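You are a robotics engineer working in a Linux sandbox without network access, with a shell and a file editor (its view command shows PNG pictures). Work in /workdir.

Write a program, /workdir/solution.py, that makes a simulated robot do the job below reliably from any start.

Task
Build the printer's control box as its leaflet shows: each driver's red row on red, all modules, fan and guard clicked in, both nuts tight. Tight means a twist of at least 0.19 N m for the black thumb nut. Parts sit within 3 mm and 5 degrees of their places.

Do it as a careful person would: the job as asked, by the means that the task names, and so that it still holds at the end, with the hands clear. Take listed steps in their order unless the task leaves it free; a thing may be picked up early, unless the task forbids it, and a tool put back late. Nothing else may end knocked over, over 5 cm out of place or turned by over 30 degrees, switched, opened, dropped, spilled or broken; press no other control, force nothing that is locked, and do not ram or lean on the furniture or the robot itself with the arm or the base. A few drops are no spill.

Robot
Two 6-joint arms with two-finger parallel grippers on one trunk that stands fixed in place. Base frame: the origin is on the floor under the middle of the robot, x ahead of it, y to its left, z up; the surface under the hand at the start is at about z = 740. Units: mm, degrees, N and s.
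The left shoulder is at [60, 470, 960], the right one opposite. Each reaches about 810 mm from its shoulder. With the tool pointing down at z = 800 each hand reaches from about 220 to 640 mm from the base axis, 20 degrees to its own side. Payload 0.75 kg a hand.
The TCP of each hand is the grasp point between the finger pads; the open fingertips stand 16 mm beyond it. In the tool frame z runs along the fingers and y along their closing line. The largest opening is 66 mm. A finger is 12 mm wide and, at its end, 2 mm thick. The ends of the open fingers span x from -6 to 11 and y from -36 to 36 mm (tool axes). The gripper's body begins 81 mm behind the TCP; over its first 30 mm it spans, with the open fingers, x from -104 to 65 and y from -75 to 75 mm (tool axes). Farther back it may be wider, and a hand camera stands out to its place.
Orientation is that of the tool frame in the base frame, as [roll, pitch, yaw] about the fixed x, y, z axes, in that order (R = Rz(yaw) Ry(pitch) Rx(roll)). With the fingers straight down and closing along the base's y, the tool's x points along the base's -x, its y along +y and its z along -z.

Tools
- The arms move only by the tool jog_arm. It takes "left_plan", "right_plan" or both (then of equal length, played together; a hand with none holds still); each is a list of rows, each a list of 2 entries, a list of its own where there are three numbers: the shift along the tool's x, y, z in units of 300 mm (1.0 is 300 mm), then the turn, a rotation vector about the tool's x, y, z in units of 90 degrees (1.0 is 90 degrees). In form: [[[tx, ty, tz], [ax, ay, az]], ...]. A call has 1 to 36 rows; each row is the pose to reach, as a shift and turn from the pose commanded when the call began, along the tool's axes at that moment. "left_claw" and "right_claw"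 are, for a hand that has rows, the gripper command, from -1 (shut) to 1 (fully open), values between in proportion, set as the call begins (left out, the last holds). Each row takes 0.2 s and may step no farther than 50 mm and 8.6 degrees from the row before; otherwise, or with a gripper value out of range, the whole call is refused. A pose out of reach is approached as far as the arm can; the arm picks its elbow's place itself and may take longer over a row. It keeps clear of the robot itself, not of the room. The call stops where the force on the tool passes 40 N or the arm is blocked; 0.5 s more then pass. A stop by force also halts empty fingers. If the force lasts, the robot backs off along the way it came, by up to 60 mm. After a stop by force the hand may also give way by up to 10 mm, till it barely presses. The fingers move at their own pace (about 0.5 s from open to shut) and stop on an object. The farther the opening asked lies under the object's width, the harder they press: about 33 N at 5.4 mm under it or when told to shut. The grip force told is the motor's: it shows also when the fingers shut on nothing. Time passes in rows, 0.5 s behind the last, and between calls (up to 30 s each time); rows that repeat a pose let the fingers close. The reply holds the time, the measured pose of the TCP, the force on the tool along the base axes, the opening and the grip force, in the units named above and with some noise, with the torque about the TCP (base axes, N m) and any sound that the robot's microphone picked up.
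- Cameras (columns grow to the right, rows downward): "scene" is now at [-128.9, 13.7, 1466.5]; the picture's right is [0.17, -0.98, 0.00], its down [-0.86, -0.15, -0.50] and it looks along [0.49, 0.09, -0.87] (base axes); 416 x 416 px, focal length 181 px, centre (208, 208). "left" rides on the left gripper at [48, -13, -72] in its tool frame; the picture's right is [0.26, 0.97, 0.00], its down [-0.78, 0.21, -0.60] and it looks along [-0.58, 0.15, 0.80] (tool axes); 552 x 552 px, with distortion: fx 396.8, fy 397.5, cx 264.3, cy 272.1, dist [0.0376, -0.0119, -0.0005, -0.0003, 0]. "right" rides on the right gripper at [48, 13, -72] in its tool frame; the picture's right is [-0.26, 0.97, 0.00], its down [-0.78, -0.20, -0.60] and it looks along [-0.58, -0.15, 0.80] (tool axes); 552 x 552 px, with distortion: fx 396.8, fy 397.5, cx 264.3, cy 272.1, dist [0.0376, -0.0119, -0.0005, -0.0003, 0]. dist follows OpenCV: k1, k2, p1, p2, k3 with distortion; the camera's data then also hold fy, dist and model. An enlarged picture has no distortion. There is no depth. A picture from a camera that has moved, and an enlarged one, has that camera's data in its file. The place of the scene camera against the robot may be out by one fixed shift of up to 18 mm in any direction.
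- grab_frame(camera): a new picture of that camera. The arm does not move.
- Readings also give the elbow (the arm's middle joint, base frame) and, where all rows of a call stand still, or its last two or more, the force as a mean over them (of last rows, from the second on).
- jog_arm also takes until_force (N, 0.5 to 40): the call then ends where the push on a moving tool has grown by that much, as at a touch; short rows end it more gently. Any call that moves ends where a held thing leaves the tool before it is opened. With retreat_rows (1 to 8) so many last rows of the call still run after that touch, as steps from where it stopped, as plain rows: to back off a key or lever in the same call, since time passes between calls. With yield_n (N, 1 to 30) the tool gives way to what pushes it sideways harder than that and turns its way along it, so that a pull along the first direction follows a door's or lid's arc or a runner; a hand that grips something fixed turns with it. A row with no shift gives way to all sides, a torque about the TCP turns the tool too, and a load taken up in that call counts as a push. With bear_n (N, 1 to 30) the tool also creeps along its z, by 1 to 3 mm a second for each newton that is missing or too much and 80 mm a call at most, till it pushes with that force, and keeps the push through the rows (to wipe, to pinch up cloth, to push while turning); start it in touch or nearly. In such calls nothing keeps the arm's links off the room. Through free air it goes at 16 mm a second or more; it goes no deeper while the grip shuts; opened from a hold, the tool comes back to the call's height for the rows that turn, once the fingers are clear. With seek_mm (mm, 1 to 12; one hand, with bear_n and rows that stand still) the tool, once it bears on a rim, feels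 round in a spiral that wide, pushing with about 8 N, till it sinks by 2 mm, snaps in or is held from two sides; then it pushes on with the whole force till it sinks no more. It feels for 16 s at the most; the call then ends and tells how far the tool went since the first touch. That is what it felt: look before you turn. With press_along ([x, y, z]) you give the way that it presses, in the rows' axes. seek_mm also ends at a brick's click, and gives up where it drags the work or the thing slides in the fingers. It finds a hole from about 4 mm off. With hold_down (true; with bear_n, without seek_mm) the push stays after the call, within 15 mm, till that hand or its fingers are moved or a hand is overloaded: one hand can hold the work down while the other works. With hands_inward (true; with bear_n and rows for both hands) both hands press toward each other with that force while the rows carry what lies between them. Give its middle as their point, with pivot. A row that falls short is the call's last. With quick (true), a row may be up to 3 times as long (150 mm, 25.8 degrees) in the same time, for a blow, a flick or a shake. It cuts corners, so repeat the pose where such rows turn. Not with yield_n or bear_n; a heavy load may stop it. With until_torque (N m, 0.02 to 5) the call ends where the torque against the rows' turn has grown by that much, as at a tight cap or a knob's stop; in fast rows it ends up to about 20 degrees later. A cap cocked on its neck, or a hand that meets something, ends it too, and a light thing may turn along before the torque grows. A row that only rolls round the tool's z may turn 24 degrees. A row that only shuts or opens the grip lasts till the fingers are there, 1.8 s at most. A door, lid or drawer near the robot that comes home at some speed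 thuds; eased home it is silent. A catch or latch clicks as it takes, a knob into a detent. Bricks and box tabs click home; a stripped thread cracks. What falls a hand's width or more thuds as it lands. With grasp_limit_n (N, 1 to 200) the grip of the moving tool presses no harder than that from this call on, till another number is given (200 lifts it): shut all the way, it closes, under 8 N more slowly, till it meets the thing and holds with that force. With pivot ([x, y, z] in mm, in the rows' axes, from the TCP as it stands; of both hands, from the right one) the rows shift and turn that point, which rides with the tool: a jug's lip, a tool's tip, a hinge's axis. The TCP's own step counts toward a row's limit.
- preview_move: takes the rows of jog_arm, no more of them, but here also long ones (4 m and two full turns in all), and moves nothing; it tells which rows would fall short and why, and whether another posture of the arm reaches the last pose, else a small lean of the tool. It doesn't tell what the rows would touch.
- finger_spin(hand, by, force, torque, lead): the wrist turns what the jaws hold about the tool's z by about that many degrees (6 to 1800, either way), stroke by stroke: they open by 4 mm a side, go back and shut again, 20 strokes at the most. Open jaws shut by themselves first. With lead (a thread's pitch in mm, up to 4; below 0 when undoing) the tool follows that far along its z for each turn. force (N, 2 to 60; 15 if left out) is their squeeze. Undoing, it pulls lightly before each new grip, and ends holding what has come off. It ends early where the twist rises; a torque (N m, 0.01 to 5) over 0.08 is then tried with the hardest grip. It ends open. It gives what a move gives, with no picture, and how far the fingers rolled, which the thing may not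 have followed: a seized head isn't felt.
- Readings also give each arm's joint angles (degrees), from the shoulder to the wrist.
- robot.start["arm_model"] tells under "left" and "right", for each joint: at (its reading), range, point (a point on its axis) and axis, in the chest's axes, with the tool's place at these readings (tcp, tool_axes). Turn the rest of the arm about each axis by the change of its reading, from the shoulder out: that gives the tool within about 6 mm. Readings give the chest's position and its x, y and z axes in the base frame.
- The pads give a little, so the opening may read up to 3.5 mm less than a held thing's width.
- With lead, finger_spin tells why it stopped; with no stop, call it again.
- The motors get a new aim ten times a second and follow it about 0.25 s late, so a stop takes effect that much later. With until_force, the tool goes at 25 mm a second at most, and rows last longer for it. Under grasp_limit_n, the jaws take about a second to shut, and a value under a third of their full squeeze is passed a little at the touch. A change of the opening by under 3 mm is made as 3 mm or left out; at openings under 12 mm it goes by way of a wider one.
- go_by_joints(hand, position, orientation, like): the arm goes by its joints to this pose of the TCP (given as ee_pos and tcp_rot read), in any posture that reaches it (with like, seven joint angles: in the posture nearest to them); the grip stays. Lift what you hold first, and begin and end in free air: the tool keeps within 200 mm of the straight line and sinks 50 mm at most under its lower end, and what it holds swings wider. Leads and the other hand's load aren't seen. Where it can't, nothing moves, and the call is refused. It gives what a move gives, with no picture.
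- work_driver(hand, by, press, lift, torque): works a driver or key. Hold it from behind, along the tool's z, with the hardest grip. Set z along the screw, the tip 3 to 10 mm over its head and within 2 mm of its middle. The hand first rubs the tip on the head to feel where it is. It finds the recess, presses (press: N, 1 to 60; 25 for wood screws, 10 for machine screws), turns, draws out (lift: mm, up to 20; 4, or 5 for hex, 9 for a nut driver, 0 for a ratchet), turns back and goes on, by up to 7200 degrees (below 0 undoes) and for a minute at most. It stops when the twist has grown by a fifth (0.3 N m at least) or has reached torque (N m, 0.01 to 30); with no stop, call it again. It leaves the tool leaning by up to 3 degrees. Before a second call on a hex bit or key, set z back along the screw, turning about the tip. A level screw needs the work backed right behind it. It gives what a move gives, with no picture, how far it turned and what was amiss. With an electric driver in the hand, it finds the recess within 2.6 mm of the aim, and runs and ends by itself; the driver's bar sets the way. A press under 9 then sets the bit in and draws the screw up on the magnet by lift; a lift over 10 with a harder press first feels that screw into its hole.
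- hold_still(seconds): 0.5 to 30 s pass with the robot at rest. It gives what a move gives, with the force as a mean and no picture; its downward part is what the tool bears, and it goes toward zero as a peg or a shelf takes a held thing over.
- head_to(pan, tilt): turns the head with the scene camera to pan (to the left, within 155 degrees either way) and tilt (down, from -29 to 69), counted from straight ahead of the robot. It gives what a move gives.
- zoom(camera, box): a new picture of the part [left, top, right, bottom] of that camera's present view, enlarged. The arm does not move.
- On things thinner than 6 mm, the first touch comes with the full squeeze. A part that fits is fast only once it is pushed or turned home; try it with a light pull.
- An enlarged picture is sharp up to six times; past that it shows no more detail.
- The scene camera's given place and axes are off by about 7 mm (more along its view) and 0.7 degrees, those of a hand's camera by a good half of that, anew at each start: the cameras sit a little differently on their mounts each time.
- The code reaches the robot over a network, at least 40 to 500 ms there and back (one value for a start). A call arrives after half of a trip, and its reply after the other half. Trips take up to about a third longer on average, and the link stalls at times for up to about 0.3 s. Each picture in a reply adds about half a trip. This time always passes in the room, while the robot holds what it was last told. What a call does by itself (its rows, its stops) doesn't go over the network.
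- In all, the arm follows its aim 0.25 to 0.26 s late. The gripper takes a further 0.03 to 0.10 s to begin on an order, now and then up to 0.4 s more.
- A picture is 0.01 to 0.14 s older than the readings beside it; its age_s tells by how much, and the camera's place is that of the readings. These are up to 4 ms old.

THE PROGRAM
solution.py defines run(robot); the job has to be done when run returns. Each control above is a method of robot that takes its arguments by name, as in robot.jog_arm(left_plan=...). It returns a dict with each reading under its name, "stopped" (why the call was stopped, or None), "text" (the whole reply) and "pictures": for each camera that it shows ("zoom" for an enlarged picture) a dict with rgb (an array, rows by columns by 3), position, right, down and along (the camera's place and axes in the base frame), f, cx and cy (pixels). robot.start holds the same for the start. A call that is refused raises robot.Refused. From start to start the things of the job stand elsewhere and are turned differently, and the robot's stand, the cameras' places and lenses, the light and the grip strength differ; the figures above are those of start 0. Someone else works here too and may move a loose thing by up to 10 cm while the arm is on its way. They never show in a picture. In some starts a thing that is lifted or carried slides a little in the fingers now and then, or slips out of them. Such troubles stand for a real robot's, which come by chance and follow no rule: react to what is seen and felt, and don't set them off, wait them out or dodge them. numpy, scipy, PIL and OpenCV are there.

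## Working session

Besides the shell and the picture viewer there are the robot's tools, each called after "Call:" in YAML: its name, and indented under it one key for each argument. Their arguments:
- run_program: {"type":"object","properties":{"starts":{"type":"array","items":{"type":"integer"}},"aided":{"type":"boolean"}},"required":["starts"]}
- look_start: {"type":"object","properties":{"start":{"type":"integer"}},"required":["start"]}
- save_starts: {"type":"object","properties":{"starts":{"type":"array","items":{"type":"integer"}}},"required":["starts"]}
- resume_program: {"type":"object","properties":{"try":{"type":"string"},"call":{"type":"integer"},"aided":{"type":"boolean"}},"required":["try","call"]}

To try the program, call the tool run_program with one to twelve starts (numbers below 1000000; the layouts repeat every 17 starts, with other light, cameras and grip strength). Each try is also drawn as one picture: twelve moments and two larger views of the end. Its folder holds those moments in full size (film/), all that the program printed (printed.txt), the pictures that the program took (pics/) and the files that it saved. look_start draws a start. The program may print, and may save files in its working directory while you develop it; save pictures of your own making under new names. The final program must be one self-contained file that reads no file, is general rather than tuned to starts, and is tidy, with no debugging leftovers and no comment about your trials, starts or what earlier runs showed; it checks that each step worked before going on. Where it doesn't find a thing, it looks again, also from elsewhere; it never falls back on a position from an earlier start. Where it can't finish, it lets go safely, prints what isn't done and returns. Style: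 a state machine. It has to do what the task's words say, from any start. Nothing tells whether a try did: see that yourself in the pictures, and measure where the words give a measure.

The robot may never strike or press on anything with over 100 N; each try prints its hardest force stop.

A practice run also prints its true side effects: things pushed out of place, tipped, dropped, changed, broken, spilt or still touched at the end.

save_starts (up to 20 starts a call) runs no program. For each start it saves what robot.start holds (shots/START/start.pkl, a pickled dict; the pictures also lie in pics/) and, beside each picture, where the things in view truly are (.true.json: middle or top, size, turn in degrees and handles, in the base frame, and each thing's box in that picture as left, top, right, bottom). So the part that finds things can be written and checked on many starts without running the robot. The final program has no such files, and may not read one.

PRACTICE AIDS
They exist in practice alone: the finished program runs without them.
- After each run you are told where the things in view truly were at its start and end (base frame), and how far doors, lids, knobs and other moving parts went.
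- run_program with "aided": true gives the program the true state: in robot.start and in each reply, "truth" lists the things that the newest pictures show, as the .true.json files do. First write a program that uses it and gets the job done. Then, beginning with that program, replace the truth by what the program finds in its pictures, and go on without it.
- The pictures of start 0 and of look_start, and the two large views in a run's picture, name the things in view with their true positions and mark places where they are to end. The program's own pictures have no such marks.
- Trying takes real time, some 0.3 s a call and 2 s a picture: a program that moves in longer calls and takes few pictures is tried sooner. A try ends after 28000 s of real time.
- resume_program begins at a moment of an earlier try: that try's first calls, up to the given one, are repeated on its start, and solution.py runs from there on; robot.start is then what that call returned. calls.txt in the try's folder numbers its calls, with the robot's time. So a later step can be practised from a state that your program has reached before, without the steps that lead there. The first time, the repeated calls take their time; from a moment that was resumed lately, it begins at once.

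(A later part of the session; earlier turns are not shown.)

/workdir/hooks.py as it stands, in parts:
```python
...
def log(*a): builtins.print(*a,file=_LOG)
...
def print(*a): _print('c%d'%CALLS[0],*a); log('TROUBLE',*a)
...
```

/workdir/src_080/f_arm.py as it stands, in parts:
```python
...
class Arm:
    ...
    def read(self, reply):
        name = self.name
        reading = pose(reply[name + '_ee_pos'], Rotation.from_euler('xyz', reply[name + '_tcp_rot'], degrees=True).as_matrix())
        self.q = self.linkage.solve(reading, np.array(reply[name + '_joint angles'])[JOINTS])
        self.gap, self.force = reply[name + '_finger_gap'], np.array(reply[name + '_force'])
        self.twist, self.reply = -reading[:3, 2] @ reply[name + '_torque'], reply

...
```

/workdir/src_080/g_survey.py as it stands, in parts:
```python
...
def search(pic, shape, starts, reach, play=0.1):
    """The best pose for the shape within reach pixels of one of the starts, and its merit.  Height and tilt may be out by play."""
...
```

```bash
cd /workdir && cat > p4.py <<'EOF'
import re,sys,glob
import numpy as np
rows=[]
for d in sorted(glob.glob('runs/0[6-8]*')):
    try: L=open(d+'/log.txt').read().split('\n')
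    except: continue
    for i,l in enumerate(L):
        if l.startswith('-- screw'):
            seg=[x for x in L[i+1:i+9]]
            roll=[x for x in seg if ' roll ' in x]
            mv=[x for x in seg if ' move ' in x]
            wg=[x for x in seg if ' wiggle ' in x]
            nxt=[x for x in seg if x.startswith('--') or x.startswith('TROUBLE')]
            if not roll or not mv or not nxt or not wg: continue
            def P(x): return np.array([float(v) for v in re.search(r'proud \[([^\]]*)\]',x).group(1).split()])
            def F(x): return np.array([float(v) for v in re.search(r'F\[([^\]]*)\]',x).group(1).split()])
            try:
                p0,p1,p2=P(wg[0]),P(roll[0]),P(mv[0])
            except Exception as e: continue
            gap=re.search(r'gap (\S+)',mv[0]).group(1)
            q=re.search(r'roll (\S+)',roll[0]).group(1)
            err=np.array([float(v) for v in re.search(r'err \[([^\]]*)\]',mv[0]).group(1).split()])
            rows.append((nxt[0].split()[1],d[5:],roll[0].split()[1],float(q),p0[2],p1[2],p2[2]-p1[2],F(roll[0]),F(mv[0]),gap,err[2]))
for r in sorted(rows,key=lambda r:r[6]):
    print(r[0][:7],r[1],r[2],'roll %4.0f wig %.1f rolled %.1f rise %.1f'%r[3:7],r[7],r[8],r[9],r[10])
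EOF
python p4.py | tail -75; python p4.py | wc -l; cat src/f_arm.py
```

```text
regrip 080_start174 r roll  145 wig 7.1 rolled 6.2 rise 0.7 [ 0. -3. 15.] [  2.   4. -15.] 24.2/30 -6.32
regrip 076_start132 l roll  150 wig 6.2 rolled 5.3 rise 0.7 [-0. -1. 15.] [  1.  -4. -16.] 24.6/33 -6.29
regrip 076_start132 l roll  143 wig 6.0 rolled 5.1 rise 0.7 [-13.  26.   6.] [  4.  -9. -13.] 24.3/33 -6.3
regrip 080_start175 r roll  147 wig 6.7 rolled 5.6 rise 0.7 [-1. -1. 11.] [ -2.  -1. -16.] 24.3/34 -6.28
regrip 077_start146 l roll  159 wig 7.2 rolled 6.1 rise 0.7 [-3.  5. 17.] [  3.  -4. -16.] 24.2/33 -6.28
regrip 065_start124 l roll  153 wig 6.9 rolled 6.2 rise 0.7 [-5.  3. 14.] [ -2.  -1. -18.] 24.9/29 -6.26
regrip 060_start107 l roll  158 wig 6.6 rolled 5.6 rise 0.7 [-2.  3. 13.] [ -1.  -2. -18.] 24.5/30 -6.25
regrip 077_start147 r roll  146 wig 6.2 rolled 5.8 rise 0.8 [-3. -5.  7.] [ -1.   0. -14.] 24.1/33 -6.25
regrip 062_start109 l roll  154 wig 6.4 rolled 5.5 rise 0.8 [-1.  1. 14.] [ -2.  -1. -17.] 24.8/32 -6.16
regrip 062_start103 r roll  146 wig 7.2 rolled 6.2 rise 0.8 [ -6. -13.  12.] [ -1.  -1. -16.] 24.8/33 -6.13
regrip 062_start104 r roll  144 wig 6.3 rolled 5.7 rise 0.9 [ -7. -11.   5.] [ -2.   1. -16.] 24.4/25 -6.06
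regrip 080_start170 r roll  155 wig 7.1 rolled 6.0 rise 1.0 [ -8. -13.  11.] [  0.   3. -16.] 24.2/33 -6.03
regrip 062_start108 l roll  151 wig 6.8 rolled 5.8 rise 1.0 [-5. 10. 10.] [ -2.   3. -14.] 24.4/32 -6.02
regrip 077_start148 r roll  151 wig 6.2 rolled 5.4 rise 1.0 [ 0. -0. 14.] [ -0.   2. -14.] 24.6/30 -6.01
regrip 076_start135 l roll  150 wig 6.3 rolled 6.0 rise 1.0 [-5.  7. 10.] [ -2.  -0. -18.] 24.3/33 -6.02
regrip 080_start170 l roll  145 wig 6.3 rolled 5.8 rise 1.0 [-2.  2.  4.] [  2.  -5. -17.] 24.2/33 -6.01
regrip 077_start149 l roll  149 wig 6.6 rolled 5.4 rise 1.0 [-5.  6. 16.] [  4.  -7. -15.] 24.2/30 -5.99
regrip 076_start133 r roll  148 wig 6.5 rolled 5.4 rise 1.0 [ -3. -10.   4.] [  0.   1. -15.] 24.4/33 -5.96
regrip 076_start131 l roll  157 wig 7.7 rolled 6.4 rise 1.1 [-9. 17.  6.] [ -1.   2. -15.] 25.0/29 -5.9
regrip 076_start137 l roll  153 wig 6.8 rolled 6.2 rise 1.1 [ 1. -4. 10.] [  2.  -4. -15.] 24.8/32 -5.91
regrip 077_start148 l roll  142 wig 7.8 rolled 6.7 rise 1.1 [-5.  5.  9.] [ -3.   0. -17.] 24.2/30 -5.9
regrip 062_start114 l roll  155 wig 5.7 rolled 5.0 rise 1.1 [-0.  1.  9.] [ 12. -21. -10.] 24.4/24 -5.89
regrip 062_start112 l roll  147 wig 6.4 rolled 5.8 rise 1.2 [ 0. -0. 15.] [ -2.  -3. -18.] 24.8/33 -5.85
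regrip 076_start130 r roll  145 wig 6.2 rolled 5.4 rise 1.2 [ -6. -11.  13.] [ -2.  -2. -16.] 24.3/33 -5.82
regrip 080_start169 l roll  150 wig 7.8 rolled 6.5 rise 1.2 [-8. 10. 13.] [ -3.   3. -16.] 24.4/32 -5.82
regrip 062_start110 l roll  140 wig 5.7 rolled 5.5 rise 1.2 [ 3. -8. 13.] [  1.   0. -14.] 24.3/26 -5.8
regrip 077_start142 l roll  150 wig 7.1 rolled 6.5 rise 1.2 [-7. 12. 11.] [  3.  -6. -14.] 24.4/32 -5.82
regrip 076_start130 l roll  158 wig 6.6 rolled 5.2 rise 1.2 [-7.  8. 11.] [  2.  -4. -16.] 24.3/33 -5.74
regrip 062_start108 l roll  155 wig 7.0 rolled 6.0 rise 1.3 [-6.  7. 13.] [ -1.  -0. -18.] 24.4/32 -5.73
regrip 065_start118 l roll  155 wig 6.6 rolled 6.3 rise 1.3 [-6. 10.  5.] [ -2.   1. -16.] 24.7/33 -5.74
regrip 080_start175 l roll  158 wig 7.1 rolled 5.5 rise 1.4 [-1.  0. 16.] [ -1.  -2. -18.] 24.3/33 -5.62
regrip 060_start104 l roll  146 wig 6.4 rolled 5.4 rise 1.4 [-4.  8.  9.] [  6. -13. -11.] 24.4/25 -5.62
regrip 065_start126 l roll  157 wig 6.8 rolled 6.1 rise 1.4 [-2.  2. 12.] [ -2.   1. -17.] 24.8/34 -5.57
regrip 080_start171 l roll  145 wig 7.2 rolled 6.6 rise 1.4 [ 3. -6.  9.] [  2.  -3. -15.] 24.0/33 -5.59
regrip 080_start172 r roll  145 wig 6.4 rolled 5.4 rise 1.4 [ -8. -14.   9.] [ -2.  -2. -15.] 24.9/28 -5.57
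regrip 076_start134 l roll  151 wig 7.4 rolled 6.0 rise 1.5 [-4.  4. 16.] [ -3.   0. -18.] 24.4/28 -5.5
regrip 065_start124 l roll  153 wig 6.9 rolled 6.2 rise 1.5 [-2.  2. 15.] [ -2.   4. -16.] 24.6/29 -5.47
regrip 076_start139 l roll  150 wig 7.2 rolled 6.4 rise 1.5 [-2.  3.  8.] [ -1.  -2. -16.] 24.2/33 -5.48
regrip 076_start137 l roll  148 wig 6.3 rolled 5.9 rise 1.5 [-3.  5. 10.] [ -1.   2. -14.] 24.3/32 -5.45
regrip 062_start116 r roll  147 wig 6.6 rolled 5.8 rise 1.7 [-2. -4. 11.] [ -4.  -5. -15.] 24.4/33 -5.33
regrip 065_start126 l roll  154 wig 7.4 rolled 6.6 rise 1.7 [-2.  2. 14.] [ -2.   5. -14.] 24.5/34 -5.34
regrip 076_start129 l roll  147 wig 6.8 rolled 6.0 rise 1.7 [-2. -0. 11.] [ -2.   1. -18.] 24.1/29 -5.33
regrip 065_start128 l roll  155 wig 6.7 rolled 5.9 rise 1.7 [-4.  6. 13.] [ -3.   6. -15.] 24.8/33 -5.24
regrip 076_start134 r roll  158 wig 6.6 rolled 5.9 rise 1.9 [-3. -4.  9.] [ -4.  -6. -15.] 24.2/28 -5.1
regrip 060_start107 l roll  154 wig 7.3 rolled 6.4 rise 1.9 [-2.  6. 15.] [ -2.   5. -14.] 24.8/31 -5.09
regrip 080_start174 l roll  158 wig 6.6 rolled 5.8 rise 1.9 [-2.  3.  8.] [  0.  -3. -16.] 24.2/30 -5.09
regrip 080_start165 l roll  155 wig 6.6 rolled 5.6 rise 2.0 [-4.  3. 13.] [  2.  -4. -16.] 24.4/27 -5.0
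regrip 065_start127 l roll  140 wig 8.2 rolled 7.4 rise 2.0 [-5.  5. 12.] [ -1.  -1. -18.] 24.3/34 -4.99
regrip 062_start105 l roll  148 wig 7.0 rolled 6.1 rise 2.0 [-3.  8.  8.] [ -1.   4. -14.] 24.8/30 -4.99
regrip 062_start109 l roll  154 wig 6.0 rolled 5.4 rise 2.0 [-3.  7.  9.] [ -1.   2. -14.] 24.5/32 -4.95
regrip 065_start120 l roll  154 wig 6.8 rolled 5.3 rise 2.1 [-5.  5. 12.] [ -1.  -3. -18.] 24.8/25 -4.92
regrip 080_start176 l roll  147 wig 7.1 rolled 6.5 rise 2.1 [-4. 10. 12.] [  1.  -0. -14.] 24.4/28 -4.92
regrip 077_start150 r roll  149 wig 6.3 rolled 5.7 rise 2.1 [-5. -8. 11.] [ -5.  -6. -16.] 24.4/28 -4.88
regrip 065_start128 l roll  144 wig 6.9 rolled 5.9 rise 2.2 [-6.  7. 17.] [ -3.   1. -17.] 24.4/33 -4.8
regrip 076_start140 l roll  159 wig 6.3 rolled 5.1 rise 2.2 [-2.  0. 15.] [ -1.   1. -18.] 24.1/29 -4.79
regrip 077_start150 l roll  146 wig 6.5 rolled 5.5 rise 2.2 [-8.  9. 15.] [  1.  -3. -16.] 25.0/28 -4.75
regrip 076_start138 l roll  156 wig 6.7 rolled 6.2 rise 2.3 [ 1. -1. 13.] [  5. -11. -12.] 24.5/28 -4.64
regrip 080_start172 l roll  156 wig 7.0 rolled 5.9 rise 2.4 [-6. 10.  9.] [ -2.   2. -16.] 24.4/28 -4.56
regrip 080_start168 l roll  150 wig 6.6 rolled 5.6 rise 2.5 [-5.  8. 12.] [ -4.  10. -15.] 24.4/33 -4.51
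regrip 077_start144 l roll  136 wig 7.1 rolled 6.2 rise 2.7 [-0. -1. 18.] [ -5.  10. -15.] 24.9/33 -4.3
regrip 065_start120 l roll  146 wig 6.2 rolled 5.7 rise 2.7 [-6. 15.  7.] [  0.   1. -14.] 24.4/25 -4.25
regrip 080_start167 l roll  145 wig 7.8 rolled 6.8 rise 2.8 [-3.  1. 14.] [ -2.   0. -18.] 24.7/33 -4.22
regrip 065_start121 l roll  144 wig 6.4 rolled 5.0 rise 2.8 [ 2. -5. 15.] [  0.  -0. -14.] 24.4/25 -4.15
regrip 077_start145 l roll  145 wig 7.0 rolled 6.1 rise 2.9 [-2.  3. 17.] [ -7.  12. -15.] 24.2/29 -4.09
regrip 065_start118 l roll  148 wig 6.8 rolled 5.9 rise 3.1 [-6. 10. 11.] [ -6.  12. -15.] 24.2/33 -3.84
regrip 076_start129 l roll  143 wig 6.0 rolled 5.4 rise 3.1 [-1.  3.  6.] [ -4.   9. -14.] 24.4/29 -3.85
regrip 077_start149 l roll  142 wig 6.0 rolled 5.0 rise 3.2 [-4.  5. 14.] [  7. -13. -10.] 24.2/31 -3.79
retry 077_start142 l roll  153 wig 8.0 rolled 8.4 rise 6.2 [-1.  1. 11.] [-1.  0. -8.] 24.8/33 -0.81
retry 080_start166 l roll  144 wig 5.8 rolled 5.3 rise 6.5 [  4. -10.  14.] [-11.  23. -14.] 24.5/29 -0.48
retry 065_start117 l roll  150 wig 8.7 rolled 8.8 rise 6.8 [-2.  2. 10.] [-2.  2. -8.] 24.4/30 -0.18
retry 080_start169 l roll  150 wig 9.3 rolled 9.7 rise 7.2 [-7.  7.  5.] [-2.  2. -8.] 24.6/32 0.21
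retry 062_start110 l roll  142 wig 8.0 rolled 8.3 rise 7.4 [-1. -3. 10.] [ 0.  0. -8.] 24.6/26 0.35
retry 080_start167 l roll  144 wig 8.9 rolled 9.0 rise 8.1 [ 2. -6. 11.] [-0. -0. -8.] 24.7/33 1.11
retry 080_start167 l roll  145 wig 9.9 rolled 9.7 rise 8.5 [-2.  0.  8.] [ 2. -4. -6.] 24.7/33 1.49
retry 076_start136 l roll  148 wig 9.1 rolled 9.5 rise 8.8 [-1.  0.  9.] [ 3. -5. -5.] 25.0/33 1.77
127


# ---------------------------------------------------------------- the arms

JOINTS = [0, 1, 3, 4, 5, 6]
STRETCH, REACH, FOREARM, HAND_LENGTH = 606.0, 600.0, 300.0, 200.0
# The elbow's place, out and up from the shoulder, a little before the shoulder meets its stop.
LOWEST_ELBOW = (299.5, 62.0)
TIP = np.array([TIP_X, 0.0, TIP_Z])
# How far the joints' zeros, the arm's foot and the fingers may lie from where they are read.
DOUBTS = np.r_[1.5, 1, 1, 3, 3, 3, 6, 6, 2, 0.3, 0.3, 2, 1, 2, 0.3, 0.3, 0.3]
# The joints' springs, in N m for a degree.
SPRINGS = np.array([2.0, 6.0, 10.0, 0.8, 1.8, 0.5])


class Trouble(Exception):
    """Something went other than planned."""


class Hopeless(Exception):
    """The job cannot be finished."""


def tool_axes(yaw, tilt=0.0):
    """The tool pointing down, leaning by tilt toward the compass direction yaw."""
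    return rot((0, 0, yaw)) @ rot((0, -tilt, 0)) @ np.diag([-1.0, 1.0, -1.0])


class Linkage:
    """The joints of one arm, as their readings place the tool."""

    def __init__(self, model, chest):
        self.points = np.array(model['point'])[JOINTS] + chest
        self.axes = unit(np.array(model['axis'])[JOINTS])
        self.zero = np.array(model['at'])[JOINTS]
        self.low, self.high = np.array(model['range'])[JOINTS].T
        self.tool = pose(model['tcp'] + chest, Rotation.from_matrix(np.transpose(model['tool_axes'])).as_matrix())

    def chain(self, q):
        """The tool's pose, and a point on each joint's axis with the axis."""
        T, points, axes = np.eye(4), [], []
        for point, axis, R in zip(self.points, self.axes, rot(self.axes * (q - self.zero)[:, None])):
            points.append(T[:3, :3] @ point + T[:3, 3])
            axes.append(T[:3, :3] @ axis)
            T = T @ pose(point - R @ point, R)
        return T @ self.tool, np.array(points), np.array(axes)

    def place(self, q):
        return self.chain(q)[0]

    def rates(self, q):
        """The tool's pose, and its step for a degree of each joint."""
        T, points, axes = self.chain(q)
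        return T, np.vstack([np.cross(axes, T[:3, 3] - points).T * np.pi / 180, axes.T])

    def solve(self, target, q):
        for _ in range(30):
            T, J = self.rates(q)
            miss = between(T, target)
            if norm(miss) < 0.005:
                break
            step = np.linalg.solve(J.T @ J + 1e-3 * np.eye(6), J.T @ miss)
            q = q + step * min(1.0, 25 / np.abs(step).max())
        return q


class Arm:
    """One arm with its camera.  Poses are those of the true tool, as far as the calibration knows it."""

    def __init__(self, robot, name):
        self.robot, self.name, self.side = robot, name, 1 if name == 'left' else -1
        self.linkage = Linkage(robot.start['arm_model'][name], np.array(robot.start['chest position']))
        self.shoulder, self.home = self.linkage.points[1], pose((220, 520 * self.side, 1080), tool_axes(0))
        self.errors, self.mount, self.clicked = np.zeros(len(DOUBTS)), MOUNTS[name], False
        self.read(robot.start)
        self.aim = self.linkage.place(self.q)

    def read(self, reply):
        name = self.name
        reading = pose(reply[name + '_ee_pos'], Rotation.from_euler('xyz', reply[name + '_tcp_rot'], degrees=True).as_matrix())
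        self.q = self.linkage.solve(reading, np.array(reply[name + '_joint angles'])[JOINTS])
        self.gap, self.force = reply[name + '_finger_gap'], np.array(reply[name + '_force'])
        self.twist, self.reply = -reading[:3, 2] @ reply[name + '_torque'], reply

    def ends(self, errors):
        """The corrections at the arm's foot and at its fingers."""
        return (nudged(pose(self.shoulder), np.r_[errors[6:11], 0]) @ pose(-self.shoulder), nudged(np.eye(4), errors[11:]))

    def true(self, q, errors):
        foot, fingers = self.ends(errors)
        return foot @ self.linkage.place(q + errors[:6]) @ fingers

    @property
    def tool(self):
        return self.true(self.q, self.errors)

    pose = tool

    def joints(self, target, near):
        foot, fingers = self.ends(self.errors)
        reading = inv(foot) @ target @ inv(fingers)
        wrist = apply(reading, (0, 0, -HAND_LENGTH)) - self.shoulder
        reading[:3, 3] -= unit(wrist) * max(norm(wrist) - REACH - 3, 0)
        return self.linkage.solve(reading, near + self.errors[:6]) - self.errors[:6]

    def spare(self, target):
        """How much farther out the wrist could go, with the tool at the target."""
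        x, y, z = apply(target, (0, 0, -HAND_LENGTH)) - self.shoulder
        limit = LOWEST_ELBOW[0] + np.sqrt(max(FOREARM ** 2 - max(LOWEST_ELBOW[1] - z, 0) ** 2, 0))
        return min(limit, np.sqrt(max(REACH ** 2 - z ** 2, 0))) - np.hypot(x, y)

    def bend(self, target):
        """How far the wrist is bent down from the line of the forearm, with the tool at the target."""
        wrist = apply(target, (0, 0, -HAND_LENGTH)) - self.shoulder
        forearm = np.arcsin(unit(wrist)[2]) - np.arccos(min(norm(wrist) / STRETCH, 1))
        return np.degrees(forearm - np.arctan2(target[2, 2], target[:3, 2] @ unit(wrist * (1, 1, 0))))

    def bearing(self, point):
        return np.degrees(np.arctan2(point[1] - self.shoulder[1], point[0] - self.shoulder[0]))

    def swivel(self, target):
        """How far the target is turned to the left from the arm's own plane."""
        return wrap(yaw_of(target @ pose(turn=tool_axes(0))) - self.bearing(target[:3, 3]))

    def posture(self, target):
        """The joints for the target, with the wrist bent downward and nothing wound up."""
        return self.joints(target, np.array([-self.side * self.bearing(target[:3, 3]), 30, 60, 0, 70, self.side * self.swivel(target)]))

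    @property
    def wound(self):
        """How far the last joint is turned clockwise, as seen from behind."""
        return -self.side * self.q[5]

    def slack(self, q):
        """Gravity and friction keep each joint off its aim: the middle and half the width of that band."""
        T, points, axes = self.linkage.chain(q)
        elbow, hand = (np.array([points[2], apply(T, (0, 0, -160))]) - self.shoulder) @ np.cross(axes[1], UP)
        load = 0.0076 * elbow + 0.012 * hand
        low = np.array([-0.2, -0.35 - 0.3 * load, -0.75, -0.15, -0.25, -0.2])
        high = np.array([0.2, 0.3 - 0.075 * load, 0.15, 0.15, 0.25, 0.2])
        return (high + low) / 2, (high - low) / 2

    def lean(self):
        """Where each joint's aim lies in its band, from -1 to 1."""
        middle, half = self.slack(self.q)
        return np.clip((self.linkage.solve(self.aim, self.q) - self.q - middle) / half, -1, 1)

    def anchor(self, lean):
        """Take the aim to lie at these places in the bands."""
        middle, half = self.slack(self.q)
        self.aim = self.linkage.place(self.q + middle + lean * half)

    def go_home(self):
        """Go out of the way by the joints, which also unwinds the wrist."""
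        like = np.insert(self.posture(self.home), 2, 0).tolist()
        self.read(self.robot.go_by_joints(hand=self.name, position=self.home[:3, 3].tolist(), orientation=[180, 0, 180], like=like))
        self.anchor(0.0)

    def send(self, rows, aim, **options):
        """Play rows that end at this aim."""
        self.read(self.robot.jog_arm(**{self.name + '_plan': rows}, **options))
        for sound in re.findall(r'\b(snap|click|pop)\b', self.reply['text']):
            self.clicked = sound != 'pop'
        stopped = self.reply['stopped']
        self.aim = self.linkage.place(self.q) if stopped else aim
        if stopped and 'torque grew' not in stopped:
            raise Trouble(f'the {self.name} arm was {stopped}')

    def jog(self, aims, claw=None):
        """Send the aims as rows."""
        path, last = [], self.aim
        for aim in aims:
            step = between(last, aim)
            count = int(max(norm(step[:3]) / 49, norm(step[3:]) / 8.4)) + 1
            path += [nudged(last, step * (k + 1) / count) for k in range(count)]
            last = aim
        options = {} if claw is None else {self.name + '_claw': float(np.clip(claw / 33 - 1, -1, 1))}
        for first in range(0, len(path), 36):
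            steps = [inv(self.aim) @ aim for aim in path[first:first + 36]]
            self.send([[(step[:3, 3] / 300).tolist(), (rotvec(step) / 90).tolist()] for step in steps], self.aim @ steps[-1], **options)

    def claw(self, gap):
        self.jog([self.aim] * 2, gap)

    def move(self, *targets, pace=40.0, claw=None, free=True):
        """Go through the targets along straight lines, at about pace mm a row; free means that nothing is touched."""
        start, q, lean, aims = self.tool, self.q, self.lean(), []
        for target in targets:
            step, before = between(start, target), q
            swing = self.posture(target) - before if norm(step[3:]) > 20 else np.zeros(6)
            count = int(1.3 * max(norm(step[:3]), 6 * norm(step[3:]), 6 * np.abs(swing).max()) / pace) + 2
            for time in np.arange(1, count + 1) / count:
                share = time * time * (3 - 2 * time)
                T = nudged(start, step * share)
                if swing.any():
                    T[:3, :3] = self.true(before + swing * share, self.errors)[:3, :3]
                last, q = q, self.joints(T, q)
                lean = np.clip(lean + (q - last) / 0.15, -1, 1)
                middle, half = self.slack(q)
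                aims.append(self.linkage.place(q + middle + lean * half))
            aims.append(aims[-1])
            start = target
        self.jog(aims, claw)
        if free:
            self.anchor(np.where((self.q - before) * lean > 0.7, lean, self.lean()))

    def slide(self, step, pace=6.0):
        """Shift the aim without a turn: joints that keep their direction then follow it exactly."""
        count = int(norm(step) / pace) + 1
        self.jog([shift(*step * min(k / count, 1)) @ self.aim for k in range(1, count + 2)])

    def slant(self, target, height, drop=0.0):
        """A pose over the target, from which no joint has to turn back on the way to it and drop mm farther down."""
        wrist = apply(target, (0, 0, -HAND_LENGTH)) - self.shoulder
        out, span = unit(wrist * (1, 1, 0)), norm(wrist)
        rise, bend = wrist[2] / span, np.sqrt(max(STRETCH ** 2 - span ** 2, 0)) / span
        outside = np.clip(0.5 * bend - rise, 0, 0.36) if drop > 9 and rise > 0.09 else -0.3 - max(rise, 0.06)
        return shift(*height * UP + min(height, 36) * (0.32 * self.side * np.cross(UP, out) + outside * out)) @ target

    def miss(self, target, point):
        return apply(target, point) - apply(self.tool, point)

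    def hover(self, target, drop=0.0):
        over = self.slant(target, 22, drop)
        self.move(self.slant(target, 38, drop), over, pace=20)
        if norm(self.miss(over, TIP)) > 30:
            raise Trouble(f'the {self.name} arm did not get there')

    def close_in(self, target, point, drop=0.0):
        """Come down the slant till a point of the tool is where the target has it.  Gives the miss sideways."""
        short = shift(*(self.slant(target, 1, drop) - target)[:2, 3]) @ target
        for height in (11, 5, 1.8, 0):
            self.slide(self.miss(self.slant(short, height, drop), point))
        return norm(self.miss(short, point)[:2])

    def wiggle(self, force, point, width, twist, rows=20, ramp=3):
        """Have the joints' springs push a point of the tool straight down, while waist and wrist stir it by width mm."""
        T, J = self.linkage.rates(self.q)
        middle, half = self.slack(self.q)
        sink = J[2] + np.radians(np.cross(J[3:].T, T[:3, :3] @ point)[:, 2])
        push = between(self.aim, self.linkage.place(self.q + middle + half * (0, 1, 0, 0, 0, 0) - force * np.degrees(sink) / 1000 / SPRINGS))
        swing = half + np.r_[width / np.linalg.norm(J[:3, :5], axis=0).clip(1), twist]
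        outward = unit((T[:2, 3] - self.shoulder[:2]) @ J[:2, 3:5])
        steps = []
        for k in range(1, rows + 1):
            stir = np.r_[np.sin(0.9 * k), 0, 0, outward * np.cos(0.9 * k), np.sin(1.3 * k)] * np.clip(min((k - 2) / 8, (rows - k) / 3), 0, 1)
            steps.append(push * min(k / ramp, 1) + J @ (swing * stir))
        self.jog([nudged(self.aim, step) for step in steps])

    def roll(self, angle, pace, lead=0.0, **options):
        """Turn the last joint, clockwise as seen from behind, and advance by lead.  Tells whether it got all the way."""
        count = int(abs(angle) / pace) + 1
        shares = np.minimum(np.arange(1, count + 3) / count, 1).tolist()
        self.send([[[0, 0, lead / 300 * share], [0, 0, angle / 90 * share]] for share in shares], self.aim @ flat(0, 0, lead, angle), **options)
        return not self.reply['stopped']

    def rest(self, claw=None, lean=0.0):
        """Take the strain out of the joints, so that the hand stays put.  With lean up to 1 it tends downward."""
        middle, half = self.slack(self.q)
        step = between(self.aim, self.linkage.place(self.q + middle + half * (0, lean, 0, 0, 0, 0)))
        self.jog([nudged(self.aim, step * share) for share in (0.5, 1)], claw)

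    def shot(self):
        return self.robot.zoom(camera=self.name, box=[0, 0, 552, 552])['pictures']['zoom']

    def picture(self):
        reply = self.robot.zoom(camera=self.name, box=[0, 0, 552, 552])
        if self.name + '_ee_pos' in reply:
            self.read(reply)
        pic = Picture(reply['pictures']['zoom'], self.tool @ self.mount)
        hide_fingers(pic, self.tool, self.gap)
        return pic

    def vantage(self, target, *points):
        """A pose well over the target, drawn back till the camera has the points in view, with the wrist kept bent."""
        across = np.cross(UP, unit((target[:3, 3] - self.shoulder) * (1, 1, 0)))
        for dip in range(0, 31, 2):
            T = nudged(self.slant(target, 70), np.r_[0, 0, 0, dip * across])
            back = unit(T[:3, 0] * (1, 1, 0))
            T = shift(*back * max(apply(inv(T), points)[:, 0].max() - 10, 0) / (back @ T[:3, 0])) @ T
            if self.bend(T) > 16:
                break
        return T

    def viewpoint(self, point, heading, tilt, distance):
        """The pose from which the camera has the point just ahead of the fingertips."""
        R = tool_axes(heading, tilt)
        sight = unit(np.array([TIP_X + 16, 0, TIP_Z]) - self.mount[:3, 3])
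        return pose(point - R @ (self.mount[:3, 3] + distance * sight), R)


def calibrate(arms, sightings):
    """Fit the arms' errors and the things' places to the sightings: (arm, joints, thing, its pose in the tool frame)."""
    things = list(dict.fromkeys(thing for _, _, thing, _ in sightings))
    count = len(DOUBTS) * len(arms)

    def unpack(x):
        places = {thing: thing.pose @ flat(a, b, 0, yaw) for thing, (a, b, yaw) in zip(things, x[count:].reshape(-1, 3))}
        return dict(zip(arms, x[:count].reshape(len(arms), -1))), places

    def misfit(x):
        errors, places = unpack(x)
        misses = [between(places[thing], arm.true(q, errors[arm]) @ seen) / (0.5, 0.5, 0.5, 0.25, 0.25, 0.15)
                  for arm, q, thing, seen in sightings]
        return np.r_[np.ravel(misses), x / np.r_[np.tile(DOUBTS, len(arms)), np.tile((8, 8, 2), len(things))]]

    start = np.r_[np.ravel([arm.errors for arm in arms]), np.zeros(3 * len(things))]
    errors, places = unpack(least_squares(misfit, start, loss='soft_l1', xtol=1e-3, max_nfev=10).x)
    for arm in arms:
        arm.errors = errors[arm]
    return places
```

```bash
cd /workdir && cat src/i_bench.py src/h_things.py; grep -n "THREAD\|PITCH" src/*.py | head
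```

```text
# ---------------------------------------------------------------- the bench: what is where, and how to get there

CRUISE, SITE_X = TABLE + 110.0, 290.0
ENOUGH = 0.35  # the share of a thing's edges that a picture has to show
SQUARE, ROUND = range(0, 360, 90), range(0, 360, 15)
# A way to handle a part: its cost, the arm, the tool's pose on the part, the place to take it to and its turn there.
Way = collections.namedtuple('Way', 'cost arm grip place turn')
NO_WAY = Way(np.inf, None, None, None, 0)


class Bench:

    def __init__(self, robot):
        self.robot = robot
        self.left, self.right = self.arms = [Arm(robot, 'left'), Arm(robot, 'right')]
        self.plate, self.holder = Thing('base plate', plate_shape()), Thing('module holder', holder_shape())
        self.strip, self.rest = Thing('sleeve strip', strip_shape(), 90), Thing('board rest', rest_shape())
        self.board = Part('main board', board_shape()).put(self.rest, shift(z=REST_TOP + BOARD_THICKNESS))
        self.board.hold_by(3, 22, 15.9, (0, 180), CAPACITOR).belongs(self.plate, (0, 0, BOARD_TOP), STUD_TOP - BOARD_TOP + BOARD_THICKNESS)
        self.modules = [Part(m.name, m.shape, 180).put(self.holder, shift(*m.in_holder))
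                        .hold_by(m.floor, m.shape.corners()[..., 2].max(), m.width, (0, 180))
                        .belongs(self.board, m.on_board, min(m.socket[2] - 1, 7)) for m in MODULES]
        self.sleeves = [Part(f'{name} sleeve', SLEEVE, 0).put(self.strip, shift(26 * side, 0, STRIP_TOP))
                        .hold_by(20, SLEEVE_LENGTH, 13.5, ROUND)
                        .belongs(self.board, (STUD_X * side, 0, 0), STUD_TOP - BOARD_TOP, ROUND)
                        for name, side in (('left', -1), ('right', 1))]
        self.hood = Part('hood', hood_shape()).hold_by(HOOD_ROOF + 1, COLLAR_TOP, 45.4, SQUARE)
        self.hood.belongs(self.plate, (0, 0, HOOD_FOOT), STUD_TOP - BOARD_TOP - SLEEVE_LENGTH)
        self.nuts = [Part(f'{name} nut', NUT, 0).hold_by(3, NUT_HEIGHT, 25.4, ROUND, tip=TIP * UP)
                     .belongs(self.hood, (STUD_X * side, 0, HOOD_ROOF), THREAD + 2, ROUND)
                     for name, side in (('left', -1), ('right', 1))]
        self.fan = Part('fan', fan_shape()).hold_by(12.5, FAN_HEIGHT, 40, SQUARE)
        self.fan.belongs(self.hood, (0, 0, HOOD_ROOF), COLLAR_TOP - HOOD_ROOF, SQUARE)
        self.guard = Part('fan guard', guard_shape()).hold_by(1.5, GUARD_HEIGHT, 45, SQUARE)
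        self.guard.belongs(self.fan, (0, 0, FAN_HEIGHT - 7), 7, SQUARE)
        self.parts = [self.board, *self.modules, *self.sleeves, self.hood, *self.nuts, self.fan, self.guard]
        self.wide, self.snaps = (self.board, self.hood), (*self.modules, self.fan, self.guard)
        self.things = [Thing('stand', stand_shape()).leave_at(shift(z=TABLE)), self.holder, self.plate, self.rest, self.strip, *self.parts]
        self.drift = np.eye(4)

    # ---- what is where

    def whole(self, thing, without=None):
        """The shape of a thing with all that it carries."""
        shape = Shape(thing.shape.variants).add(thing.shape)
        for other in self.things:
            if other.base is thing and other is not without:
                shape.add(self.whole(other, without), other.local[:3, 3])
        return shape

    def scenery(self, without=None):
        """The shape and pose of each stack, leaving out one thing with all that it carries."""
        return [(self.whole(thing, without), thing.pose) for thing in self.things
                if thing.root is thing and thing is not without and thing.local is not None]

    def level(self):
        """Take everything to stand squarely, whatever the last pictures made of it."""
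        for thing in self.things:
            if thing.base is None:
                thing.local = thing.levelled()

    def look(self, pic, thing, doubt):
        """Measure a thing that lies within doubt mm of where it is thought to be.  Tells whether it was seen."""
        spread = (doubt, doubt, *thing.root.play * np.array([1.5, 0.5, 0.5]), max(1, doubt / 4))
        T, share = locate(pic, [(self.whole(thing), thing.levelled())] + self.scenery(thing), doubt, spread)
        if share > ENOUGH:
            thing.found_at(T)
            thing.root.measured = True
        return share > ENOUGH

    def look_in_hand(self, pic, part):
        """Measure how the part lies in the fingers, where it is likelier to slide down than sideways.  Tells whether it was seen."""
        tool = part.base.tool
        others = [(shape, inv(tool) @ T) for shape, T in self.scenery(part)]
        pic = pic.within(tool)
        best = -1.0
        for along in (0,) if part in self.wide else (0, -2.5, 2.5):
            near, likeness = locate(pic, [(part.shape, shift(along) @ part.gripped)] + others, 2, (1.0, 0.5, 0.8, 0.7, 1.5, 1))
            if likeness - 0.04 * abs(along) > best:
                T, share, best = near, likeness, likeness - 0.04 * abs(along)
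            if share > 0.7:
                break
        if share < max(0.36, 0.85 * part.likeness):
            for sunk, doubt in ((0, 3), (4, 3), (0, 8)):
                guess = inv(tool) @ raised(part.pose, -sunk)
                slid, likeness = locate(pic, [(part.shape, guess)] + others, doubt, (4, 0.7, 4, 2, 8, 4))
                drift = part.drift(slid)
                merit = likeness - 0.06 - 0.04 * norm(tool[:2, :3] @ drift)
                if merit > best and norm(drift / (9, 3, 9)) < 1:
                    T, share, best = slid, likeness, merit
        if share < max(0.25, 0.5 * part.likeness):
            return False
        part.local, part.likeness = T, share
        if norm(between(part.gripped, T) / (1.5, 1.5, 1.5, 2, 2, 2)) > 1:
            part.gripped = T
        return True

    def overview(self):
        data = self.robot.grab_frame(camera='scene')['pictures']['scene']
        whole = Picture(data, camera_pose(data))
        pics = []
        for x in (370, 640):
            for y in (370, 150, -50, -250):
                (u, v), = whole.project(np.eye(4), [(x, y, TABLE + 15)])
                half = 0.2 * whole.f
                box = [int(u - half), int(v - half), int(u + half), int(v + half)]
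                data = self.robot.zoom(camera='scene', box=box)['pictures']['zoom']
                pics.append(Picture(data, self.drift @ camera_pose(data)))
        return top_view(pics)

    def survey(self, things):
        """Find these things on the table with the head camera.  Gives those that were seen."""
        view = self.overview()
        last = {thing: thing.levelled() for thing in things}
        for thing in things:
            thing.root.local, thing.root.measured = None, False
        seen = []
        for thing in things:
            for shape, T in self.scenery():
                for corners in shape.corners():
                    view.hide(T, corners, 1)
            starts = [flat(x, y, 0, yaw) @ shift(*-last[thing][:2, 3]) @ last[thing] for x, y in SPOTS for yaw in thing.yaws]
            T, merit = search(view, self.whole(thing), starts, 140)
            thing.found_at(T if merit > 0.3 else last[thing])
            if merit > 0.3:
                seen.append(thing)
        return seen

    def ground(self, point, without):
        """The spot on which something would land that fell from over the point."""
        high = np.r_[point[:2], TABLE + 200]
        falls = [shape.cast(apply(inv(T), high), -T[2:3, :3])[0][0] for shape, T in self.scenery(without)]
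        return high - min(falls + [200]) * UP

    def view(self, point, turn, distance):
        """A picture of the point by the nearest free hand."""
        free = [arm for arm in self.arms if not any(part.base is arm for part in self.parts)]
        arm = min(free, key=lambda arm: norm(arm.shoulder - point))
        self.park(self.right if arm is self.left else self.left)
        poses = [arm.viewpoint(point, arm.bearing(point) + turn, tilt, distance) for tilt in range(0, 46, 5)]
        self.travel(arm, max(poses, key=lambda T: min(arm.spare(T), 25)), claw=66)
        return arm.picture()

    def hunt(self, thing, spot):
        """Find a thing with the hands' cameras: round the spot, and then all over the table.  Tells whether it was seen."""
        shape, last = self.whole(thing), thing.pose
        size = np.abs(shape.corners()[..., :2]).max()
        twins = [other for other in self.things if other is not thing and other.shape is thing.shape]
        for point in [spot[:2]] + sorted(SPOTS, key=lambda point: norm(point - spot[:2])):
            point = self.ground(point, thing)
            pic = self.view(point, 0, 240 + size)
            for twin in twins:
                pic.hide(twin.pose, twin.shape.corners().reshape(-1, 3), 2)
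            point[2] -= shape.corners()[..., 2].min()
            T, merit = search(pic, shape, [flat(*point, yaw_of(last) + yaw) for yaw in thing.yaws], 230, 8)
            if merit > 0.4:
                T, share = locate(self.view(T[:3, 3], 25, 170 + size), [(shape, T)], 12, (10, 10, 10, 5, 5, 5))
                if share > ENOUGH:
                    sunk = max(TABLE - apply(T, shape.corners())[..., 2].min(), 0)
                    thing.leave_at(raised(T, sunk), 4.0).measured = True
                    return True
        return False

    def calibrate(self):
        """Learn how the cameras sit on the hands, and where the hands truly are for their readings."""
        sightings = []
        rough = {thing: thing.pose for thing in (self.board, self.holder, self.plate)}
        for arm, own in ((self.left, self.board), (self.right, self.holder)):
            shots = []
            for gap in (43, 23, 66):
                arm.claw(gap)
                shots.append((arm.shot(), arm.gap))
            arm.mount, share = fit_mount(shots, MOUNTS[arm.name])
            views = ((own, 0, 0, 300), (own, -50, 0, 260), (own, 50, 10, 260), (own, 0, 30, 240), (own, -25, -10, 210),
                     (own, 70, 0, 220), (own, -70, 15, 280), (own, 25, 20, 200),
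                     (self.plate, 0, 25, 300), (self.plate, 35, 10, 260), (self.plate, -35, 15, 240))
            for k, (thing, turn, tilt, distance) in enumerate(views):
                point = thing.pose[:3, 3]
                arm.move(arm.viewpoint(point, arm.bearing(point) + turn, tilt, distance))
                doubt = 45 if sum(s[0] is arm for s in sightings) < 3 or k == 8 else 10
                T, share = locate(arm.picture(), [(self.whole(thing), thing.pose)], doubt, (30, 30, 30, 4, 4, 4))
                if share > 0.35:
                    sightings.append((arm, arm.q, thing, inv(arm.tool) @ T))
                if k in (0, 2, 7, 10):
                    for seen, T in calibrate(self.arms, sightings).items():
                        seen.found_at(T)
            self.park(arm)
        self.drift = shift(*np.mean([thing.pose[:2, 3] - T[:2, 3] for thing, T in rough.items()], axis=0))
        for thing in (self.hood, self.strip, self.fan, self.guard, *self.nuts):
            thing.found_at(self.drift @ thing.pose)

    # ---- moving about

    def travel(self, arm, *targets, claw=None):
        """Go to the first target at a height that clears everything, and on through the others."""
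        hang = max([part.floor + 10 for part in self.parts if part.base is arm] + [0])
        ends = [raised(T, max(CRUISE + hang - apply(T, TIP)[2], 0)) for T in (arm.tool, targets[0])]
        arm.move(*ends, *targets, claw=claw)
        if norm(arm.miss(targets[-1], TIP)) > 35:
            arm.move(raised(arm.tool, 60))
            arm.go_home()
            arm.move(ends[1], *targets)

    def park(self, arm):
        if norm(arm.miss(arm.home, TIP)) > 60:
            self.travel(arm, arm.home)

    def strain(self, arm, tool, hand, scenery, leeway=3.0):
        """How awkward a pose of the tool is, for the arm's reach and for the room round the hand."""
        spare, turn, bend = arm.spare(tool), abs(arm.swivel(tool)), arm.bend(tool)
        if spare < -leeway or turn > 125 or bend < 6:
            return np.inf
        points = apply(tool, hand)
        room = points[:, 2] - TABLE
        for shape, T in scenery:
            if shape.distance(apply(inv(T), [tool[:3, 3]]))[0] < 170:
                room = np.minimum(room, shape.distance(apply(inv(T), points)))
        needed = 1 + 0.05 * np.linalg.norm(hand - TIP, axis=1)
        tight = (needed / np.maximum(room, 0.01)).max()
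        return np.inf if tight > 2 else 0.3 * max(30 - spare, 0) + 2 * max(4 - spare, 0) + 0.3 * max(30 - bend, 0) + 0.03 * turn + 10 * tight ** 2

    def plan(self, part, place, steepest):
        """The cheapest way to take the part and set it down at the place."""
        best, scenery = NO_WAY, self.scenery(part)
        for arm in self.arms:
            hand = hand_points(arm.mount, part.opening)
            for tilt in range(0, steepest + 1, 3):
                if 0.3 * tilt > best.cost:
                    break
                there = {}
                for heading in part.headings:
                    grip = part.grip(heading, tilt)
                    here = self.strain(arm, part.pose @ grip, hand, scenery, part.leeway) + 0.3 * tilt
                    for turn in place.turns if here < best.cost else ():
                        key = (heading + turn) % 360
                        if key not in there:
                            there[key] = self.strain(arm, place.pose @ spin(turn) @ grip, hand, scenery)
                        if here + there[key] < best.cost:
                            best = Way(here + there[key], arm, grip, place, turn)
        return best

    def plan_fit(self, part):
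        """The cheapest way to take the part straight to its seat."""
        return self.plan(part, part.place, 0 if part in self.nuts else 45 if part in self.modules else 30)

    def clear_spots(self, part):
        """Spots on the table with room for the part and the fingers, the nearest first."""
        points = np.array([(x, y, TABLE) for x in range(270, 660, 30) for y in range(-240, 360, 30)])
        room = np.min([shape.distance(apply(inv(T), points)) for shape, T in self.scenery(part)], axis=0)
        return sorted(points[room > 45 + 1.4 * np.abs(part.shape.corners()[..., :2]).max()], key=lambda point: norm(point - part.pose[:3, 3]))

    def handy_spots(self, part):
        """Some clear spots from which the part can be taken on to its seat: a nut, by an upright hand."""
        def spare(arm, point):
            return arm.spare(pose(point, tool_axes(0)))

        def handy(points):
            return [point for point in points if norm(point - part.pose[:3, 3]) > 25
                    and max(spare(arm, point) for arm in arms) > (15 if part in self.nuts else -30)]

        seat = part.place.pose[:3, 3]
        arms = [arm for arm in self.arms if spare(arm, seat) > min(max(spare(other, seat) for other in self.arms) - 1, 15)]
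        roof = apply(self.hood.pose, [(x, y, HOOD_ROOF) for x in (-48, 48) for y in (-42, 42)])
        return handy(self.clear_spots(part))[:12:2] + handy(roof) * (part in self.nuts)

    def plan_stage(self, part):
        """The cheapest way to set the part down where it can be gripped better."""
        places = [Place(None, flat(*point, -90), 0, ROUND) for point in self.handy_spots(part) if part not in self.modules]
        return min([self.plan(part, place, 57) for place in places] + [NO_WAY], key=lambda way: way.cost)

    def plan_rest(self, part):
        """The cheapest way to set the held part down on the table."""
        arm, scenery = part.base, self.scenery(part)
        hand, grip = hand_points(arm.mount, 66)[::3], inv(part.gripped)
        ways = [Way(self.strain(arm, raised(flat(*point, turn) @ grip, 10), hand, scenery) + 0.1 * k, arm, grip, Place(None, flat(*point, 0)), turn)
                for k, point in enumerate(self.clear_spots(part)[::3]) for turn in range(0, 360, 30)]
        return min([NO_WAY] + ways, key=lambda way: way.cost)

    def plan_fetch(self, part):
        """The cheapest rough grip, askew or on its near half, by which a far part can be dragged nearer."""
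        best, scenery = NO_WAY, self.scenery(part)
        for arm in self.arms if part.base is None else ():
            hand = hand_points(arm.mount, 66)
            for swerve, share, tilt in itertools.product(range(-40, 41, 5), (0, 0.1, 0.2, 0.3), range(24, 49, 3)):
                heading = arm.bearing(part.pose[:3, 3]) - yaw_of(part.pose) + swerve
                askew = np.abs(wrap(heading - np.array(part.headings))).min()
                if share > 0.7 * np.sin(np.radians(45 - askew)):
                    continue
                grip = shift(*rot((0, 0, heading)) @ (-share * part.width, 0, 0)) @ part.grip(heading, tilt)
                cost = self.strain(arm, part.pose @ grip, hand, scenery, part.leeway) + 0.3 * (tilt + askew) + share * (15 + 1.5 * askew)
                if cost < best.cost:
                    best = Way(cost, arm, grip, None, 0)
        return best

    def plan_rake(self, part):
        """The cheapest way to lay one finger's pad on the near rim of a far part, with the other finger down beside it."""
        best, scenery = NO_WAY, self.scenery(part)
        for arm in self.arms if part.base is None else ():
            hand, heading = hand_points(arm.mount, part.straddle), arm.bearing(part.pose[:3, 3]) - yaw_of(part.pose)
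            line = [rot((0, 0, heading)) @ (-back, 0, 100) for back in range(130, 0, -1)]
            tops = [point - fall * UP for point in line for fall in part.shape.cast(point, -UP[None])[0] if fall < np.inf]
            for (inset, spot), tilt, side in itertools.product(enumerate(tops[:24]), range(39, 55, 3), (-1, 1)):
                R = tool_axes(heading, tilt) @ rot((0, 0, 60 * side))
                grip = pose(spot - R @ finger(TIP_FRONT, side, part.straddle), R)
                if inset > 2 and part.shape.distance(apply(grip, finger(BLADE[:4], -side, part.straddle))).min() > 1:
                    cost = self.strain(arm, raised(part.pose @ grip, 7), hand, scenery, part.leeway) - 5 * inset
                    if cost < best.cost:
                        best = Way(cost, arm, grip, None, 0)
        return best

    def site(self):
        """Where the plate can be pulled to, nearly straight forward, so that both hands reach all of it."""
        start = self.plate.levelled()
        rim = lattice((-102, -74, 3), (102, 74, 3), 12)
        others = self.scenery(self.plate)

        def end(swerve):
            way = start[:3, :3] @ rot((0, 0, swerve)) @ (0, -1, 0)
            return shift(*way * (SITE_X - start[0, 3]) / way[0]) @ start

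        def cost(swerve):
            steps = [nudged(start, between(start, end(swerve)) * share) @ spin(0.4 * swerve * share) for share in (0.2, 0.4, 0.6, 0.8, 1)]
            rooms = [min(shape.distance(apply(inv(there) @ T, rim)).min() for shape, there in others) for T in steps]
            return max(steps[-1][1, 3], 20) + 0.06 * swerve ** 2 + 2 * sum(max(18 - room, 0) ** 2 for room in rooms)

        return end(min(range(-15, 16, 3), key=cost))


# ---------------------------------------------------------------- the things on the table

class Thing:
    """A rigid thing.  Its base is the thing or the arm that carries it, or None if it lies on its own."""

    def __init__(self, name, shape, swing=45):
        self.name, self.shape, self.yaws = name, shape, range(-swing, swing + 1, 15)
        self.leave_at(flat(0, 0, TABLE, -90))

    def leave_at(self, T, play=1.0):
        """Take it to lie on its own like this.  Its height and tilt may be out by play times the usual."""
        self.stand, self.play, self.measured = shift(-T[0, 3], -T[1, 3], -TABLE) @ T, play, False
        return self.put(None, T)

    def put(self, base, local):
        self.base, self.local = base, local
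        return self

    @property
    def pose(self):
        return self.local if self.base is None else self.base.pose @ self.local

    @property
    def root(self):
        return self.base.root if isinstance(self.base, Thing) else self

    @property
    def offset(self):
        """The pose on the lowest thing of its stack."""
        return np.eye(4) if self.root is self else self.base.offset @ self.local

    def found_at(self, T):
        """Move the whole stack that this thing belongs to."""
        self.root.local = T @ inv(self.offset)

    def levelled(self):
        """The pose, if the lowest thing of its stack has only slid and turned since it was left."""
        T = self.root.pose @ inv(self.root.stand)
        return flat(T[0, 3], T[1, 3], TABLE, yaw_of(T)) @ self.root.stand @ self.offset


class Place:
    """A seat on a thing, or on its own.  A part first meets it when entry mm higher, and fits it with any of the turns."""

    def __init__(self, home, seat, entry=0.0, turns=(0,)):
        self.home, self.seat, self.entry, self.turns = home, seat, entry, turns

    @property
    def pose(self):
        return self.seat if self.home is None else self.home.pose @ self.seat


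class Part(Thing):
    """A thing to be fitted."""

    def hold_by(self, floor, top, width, headings, centre=(0, 0), tip=TIP):
        """The fingers take it between floor and top, leaning toward one of the headings."""
        self.floor, self.top, self.width, self.headings, self.centre, self.tip = floor, top, width, headings, centre, tip
        self.opening, self.straddle = min(width + 14, 66), min(top - 1.5, 40)
        return self

    def belongs(self, home, seat, entry, turns=(0,)):
        self.place, self.fitted, self.turned = Place(home, shift(*seat), entry, turns), False, 0.0
        return self

    def grip(self, heading, tilt):
        """The tool's pose in the part's frame."""
        R, half = tool_axes(heading, tilt), (self.top - self.floor) / 2
        beyond = (half - 5 * np.sin(np.radians(tilt))) / np.cos(np.radians(tilt))
        if tilt > 45:
            beyond = min(beyond, 3.0)
        return pose((*self.centre, self.floor + half) + R @ (beyond * UP - self.tip), R)

    def drift(self, local):
        """How far the gripped spot would have moved in the fingers, if the held part lay like this."""
        spot = apply(inv(self.gripped), self.tip)
        return apply(local, spot) - self.tip

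    @property
    def leeway(self):
        """How far out of reach it may seem to lie, and still be worth a closer look."""
        return 3.0 if self.root.measured else 25.0


def raised(T, height):
    return shift(z=height) @ T
src/c_models.py:15:THREAD, PITCH = 6.0, 1.0
src/i_bench.py:32:                     .belongs(self.hood, (STUD_X * side, 0, HOOD_ROOF), THREAD + 2, ROUND)
src/j_job.py:362:        arm.roll(STROKE - start, 10, 0.5 * PITCH, until_torque=0.12)
src/j_job.py:391:        nut.put(self.hood, raised(self.place.seat, max(THREAD - PITCH * nut.turned / 360, 0)))
```

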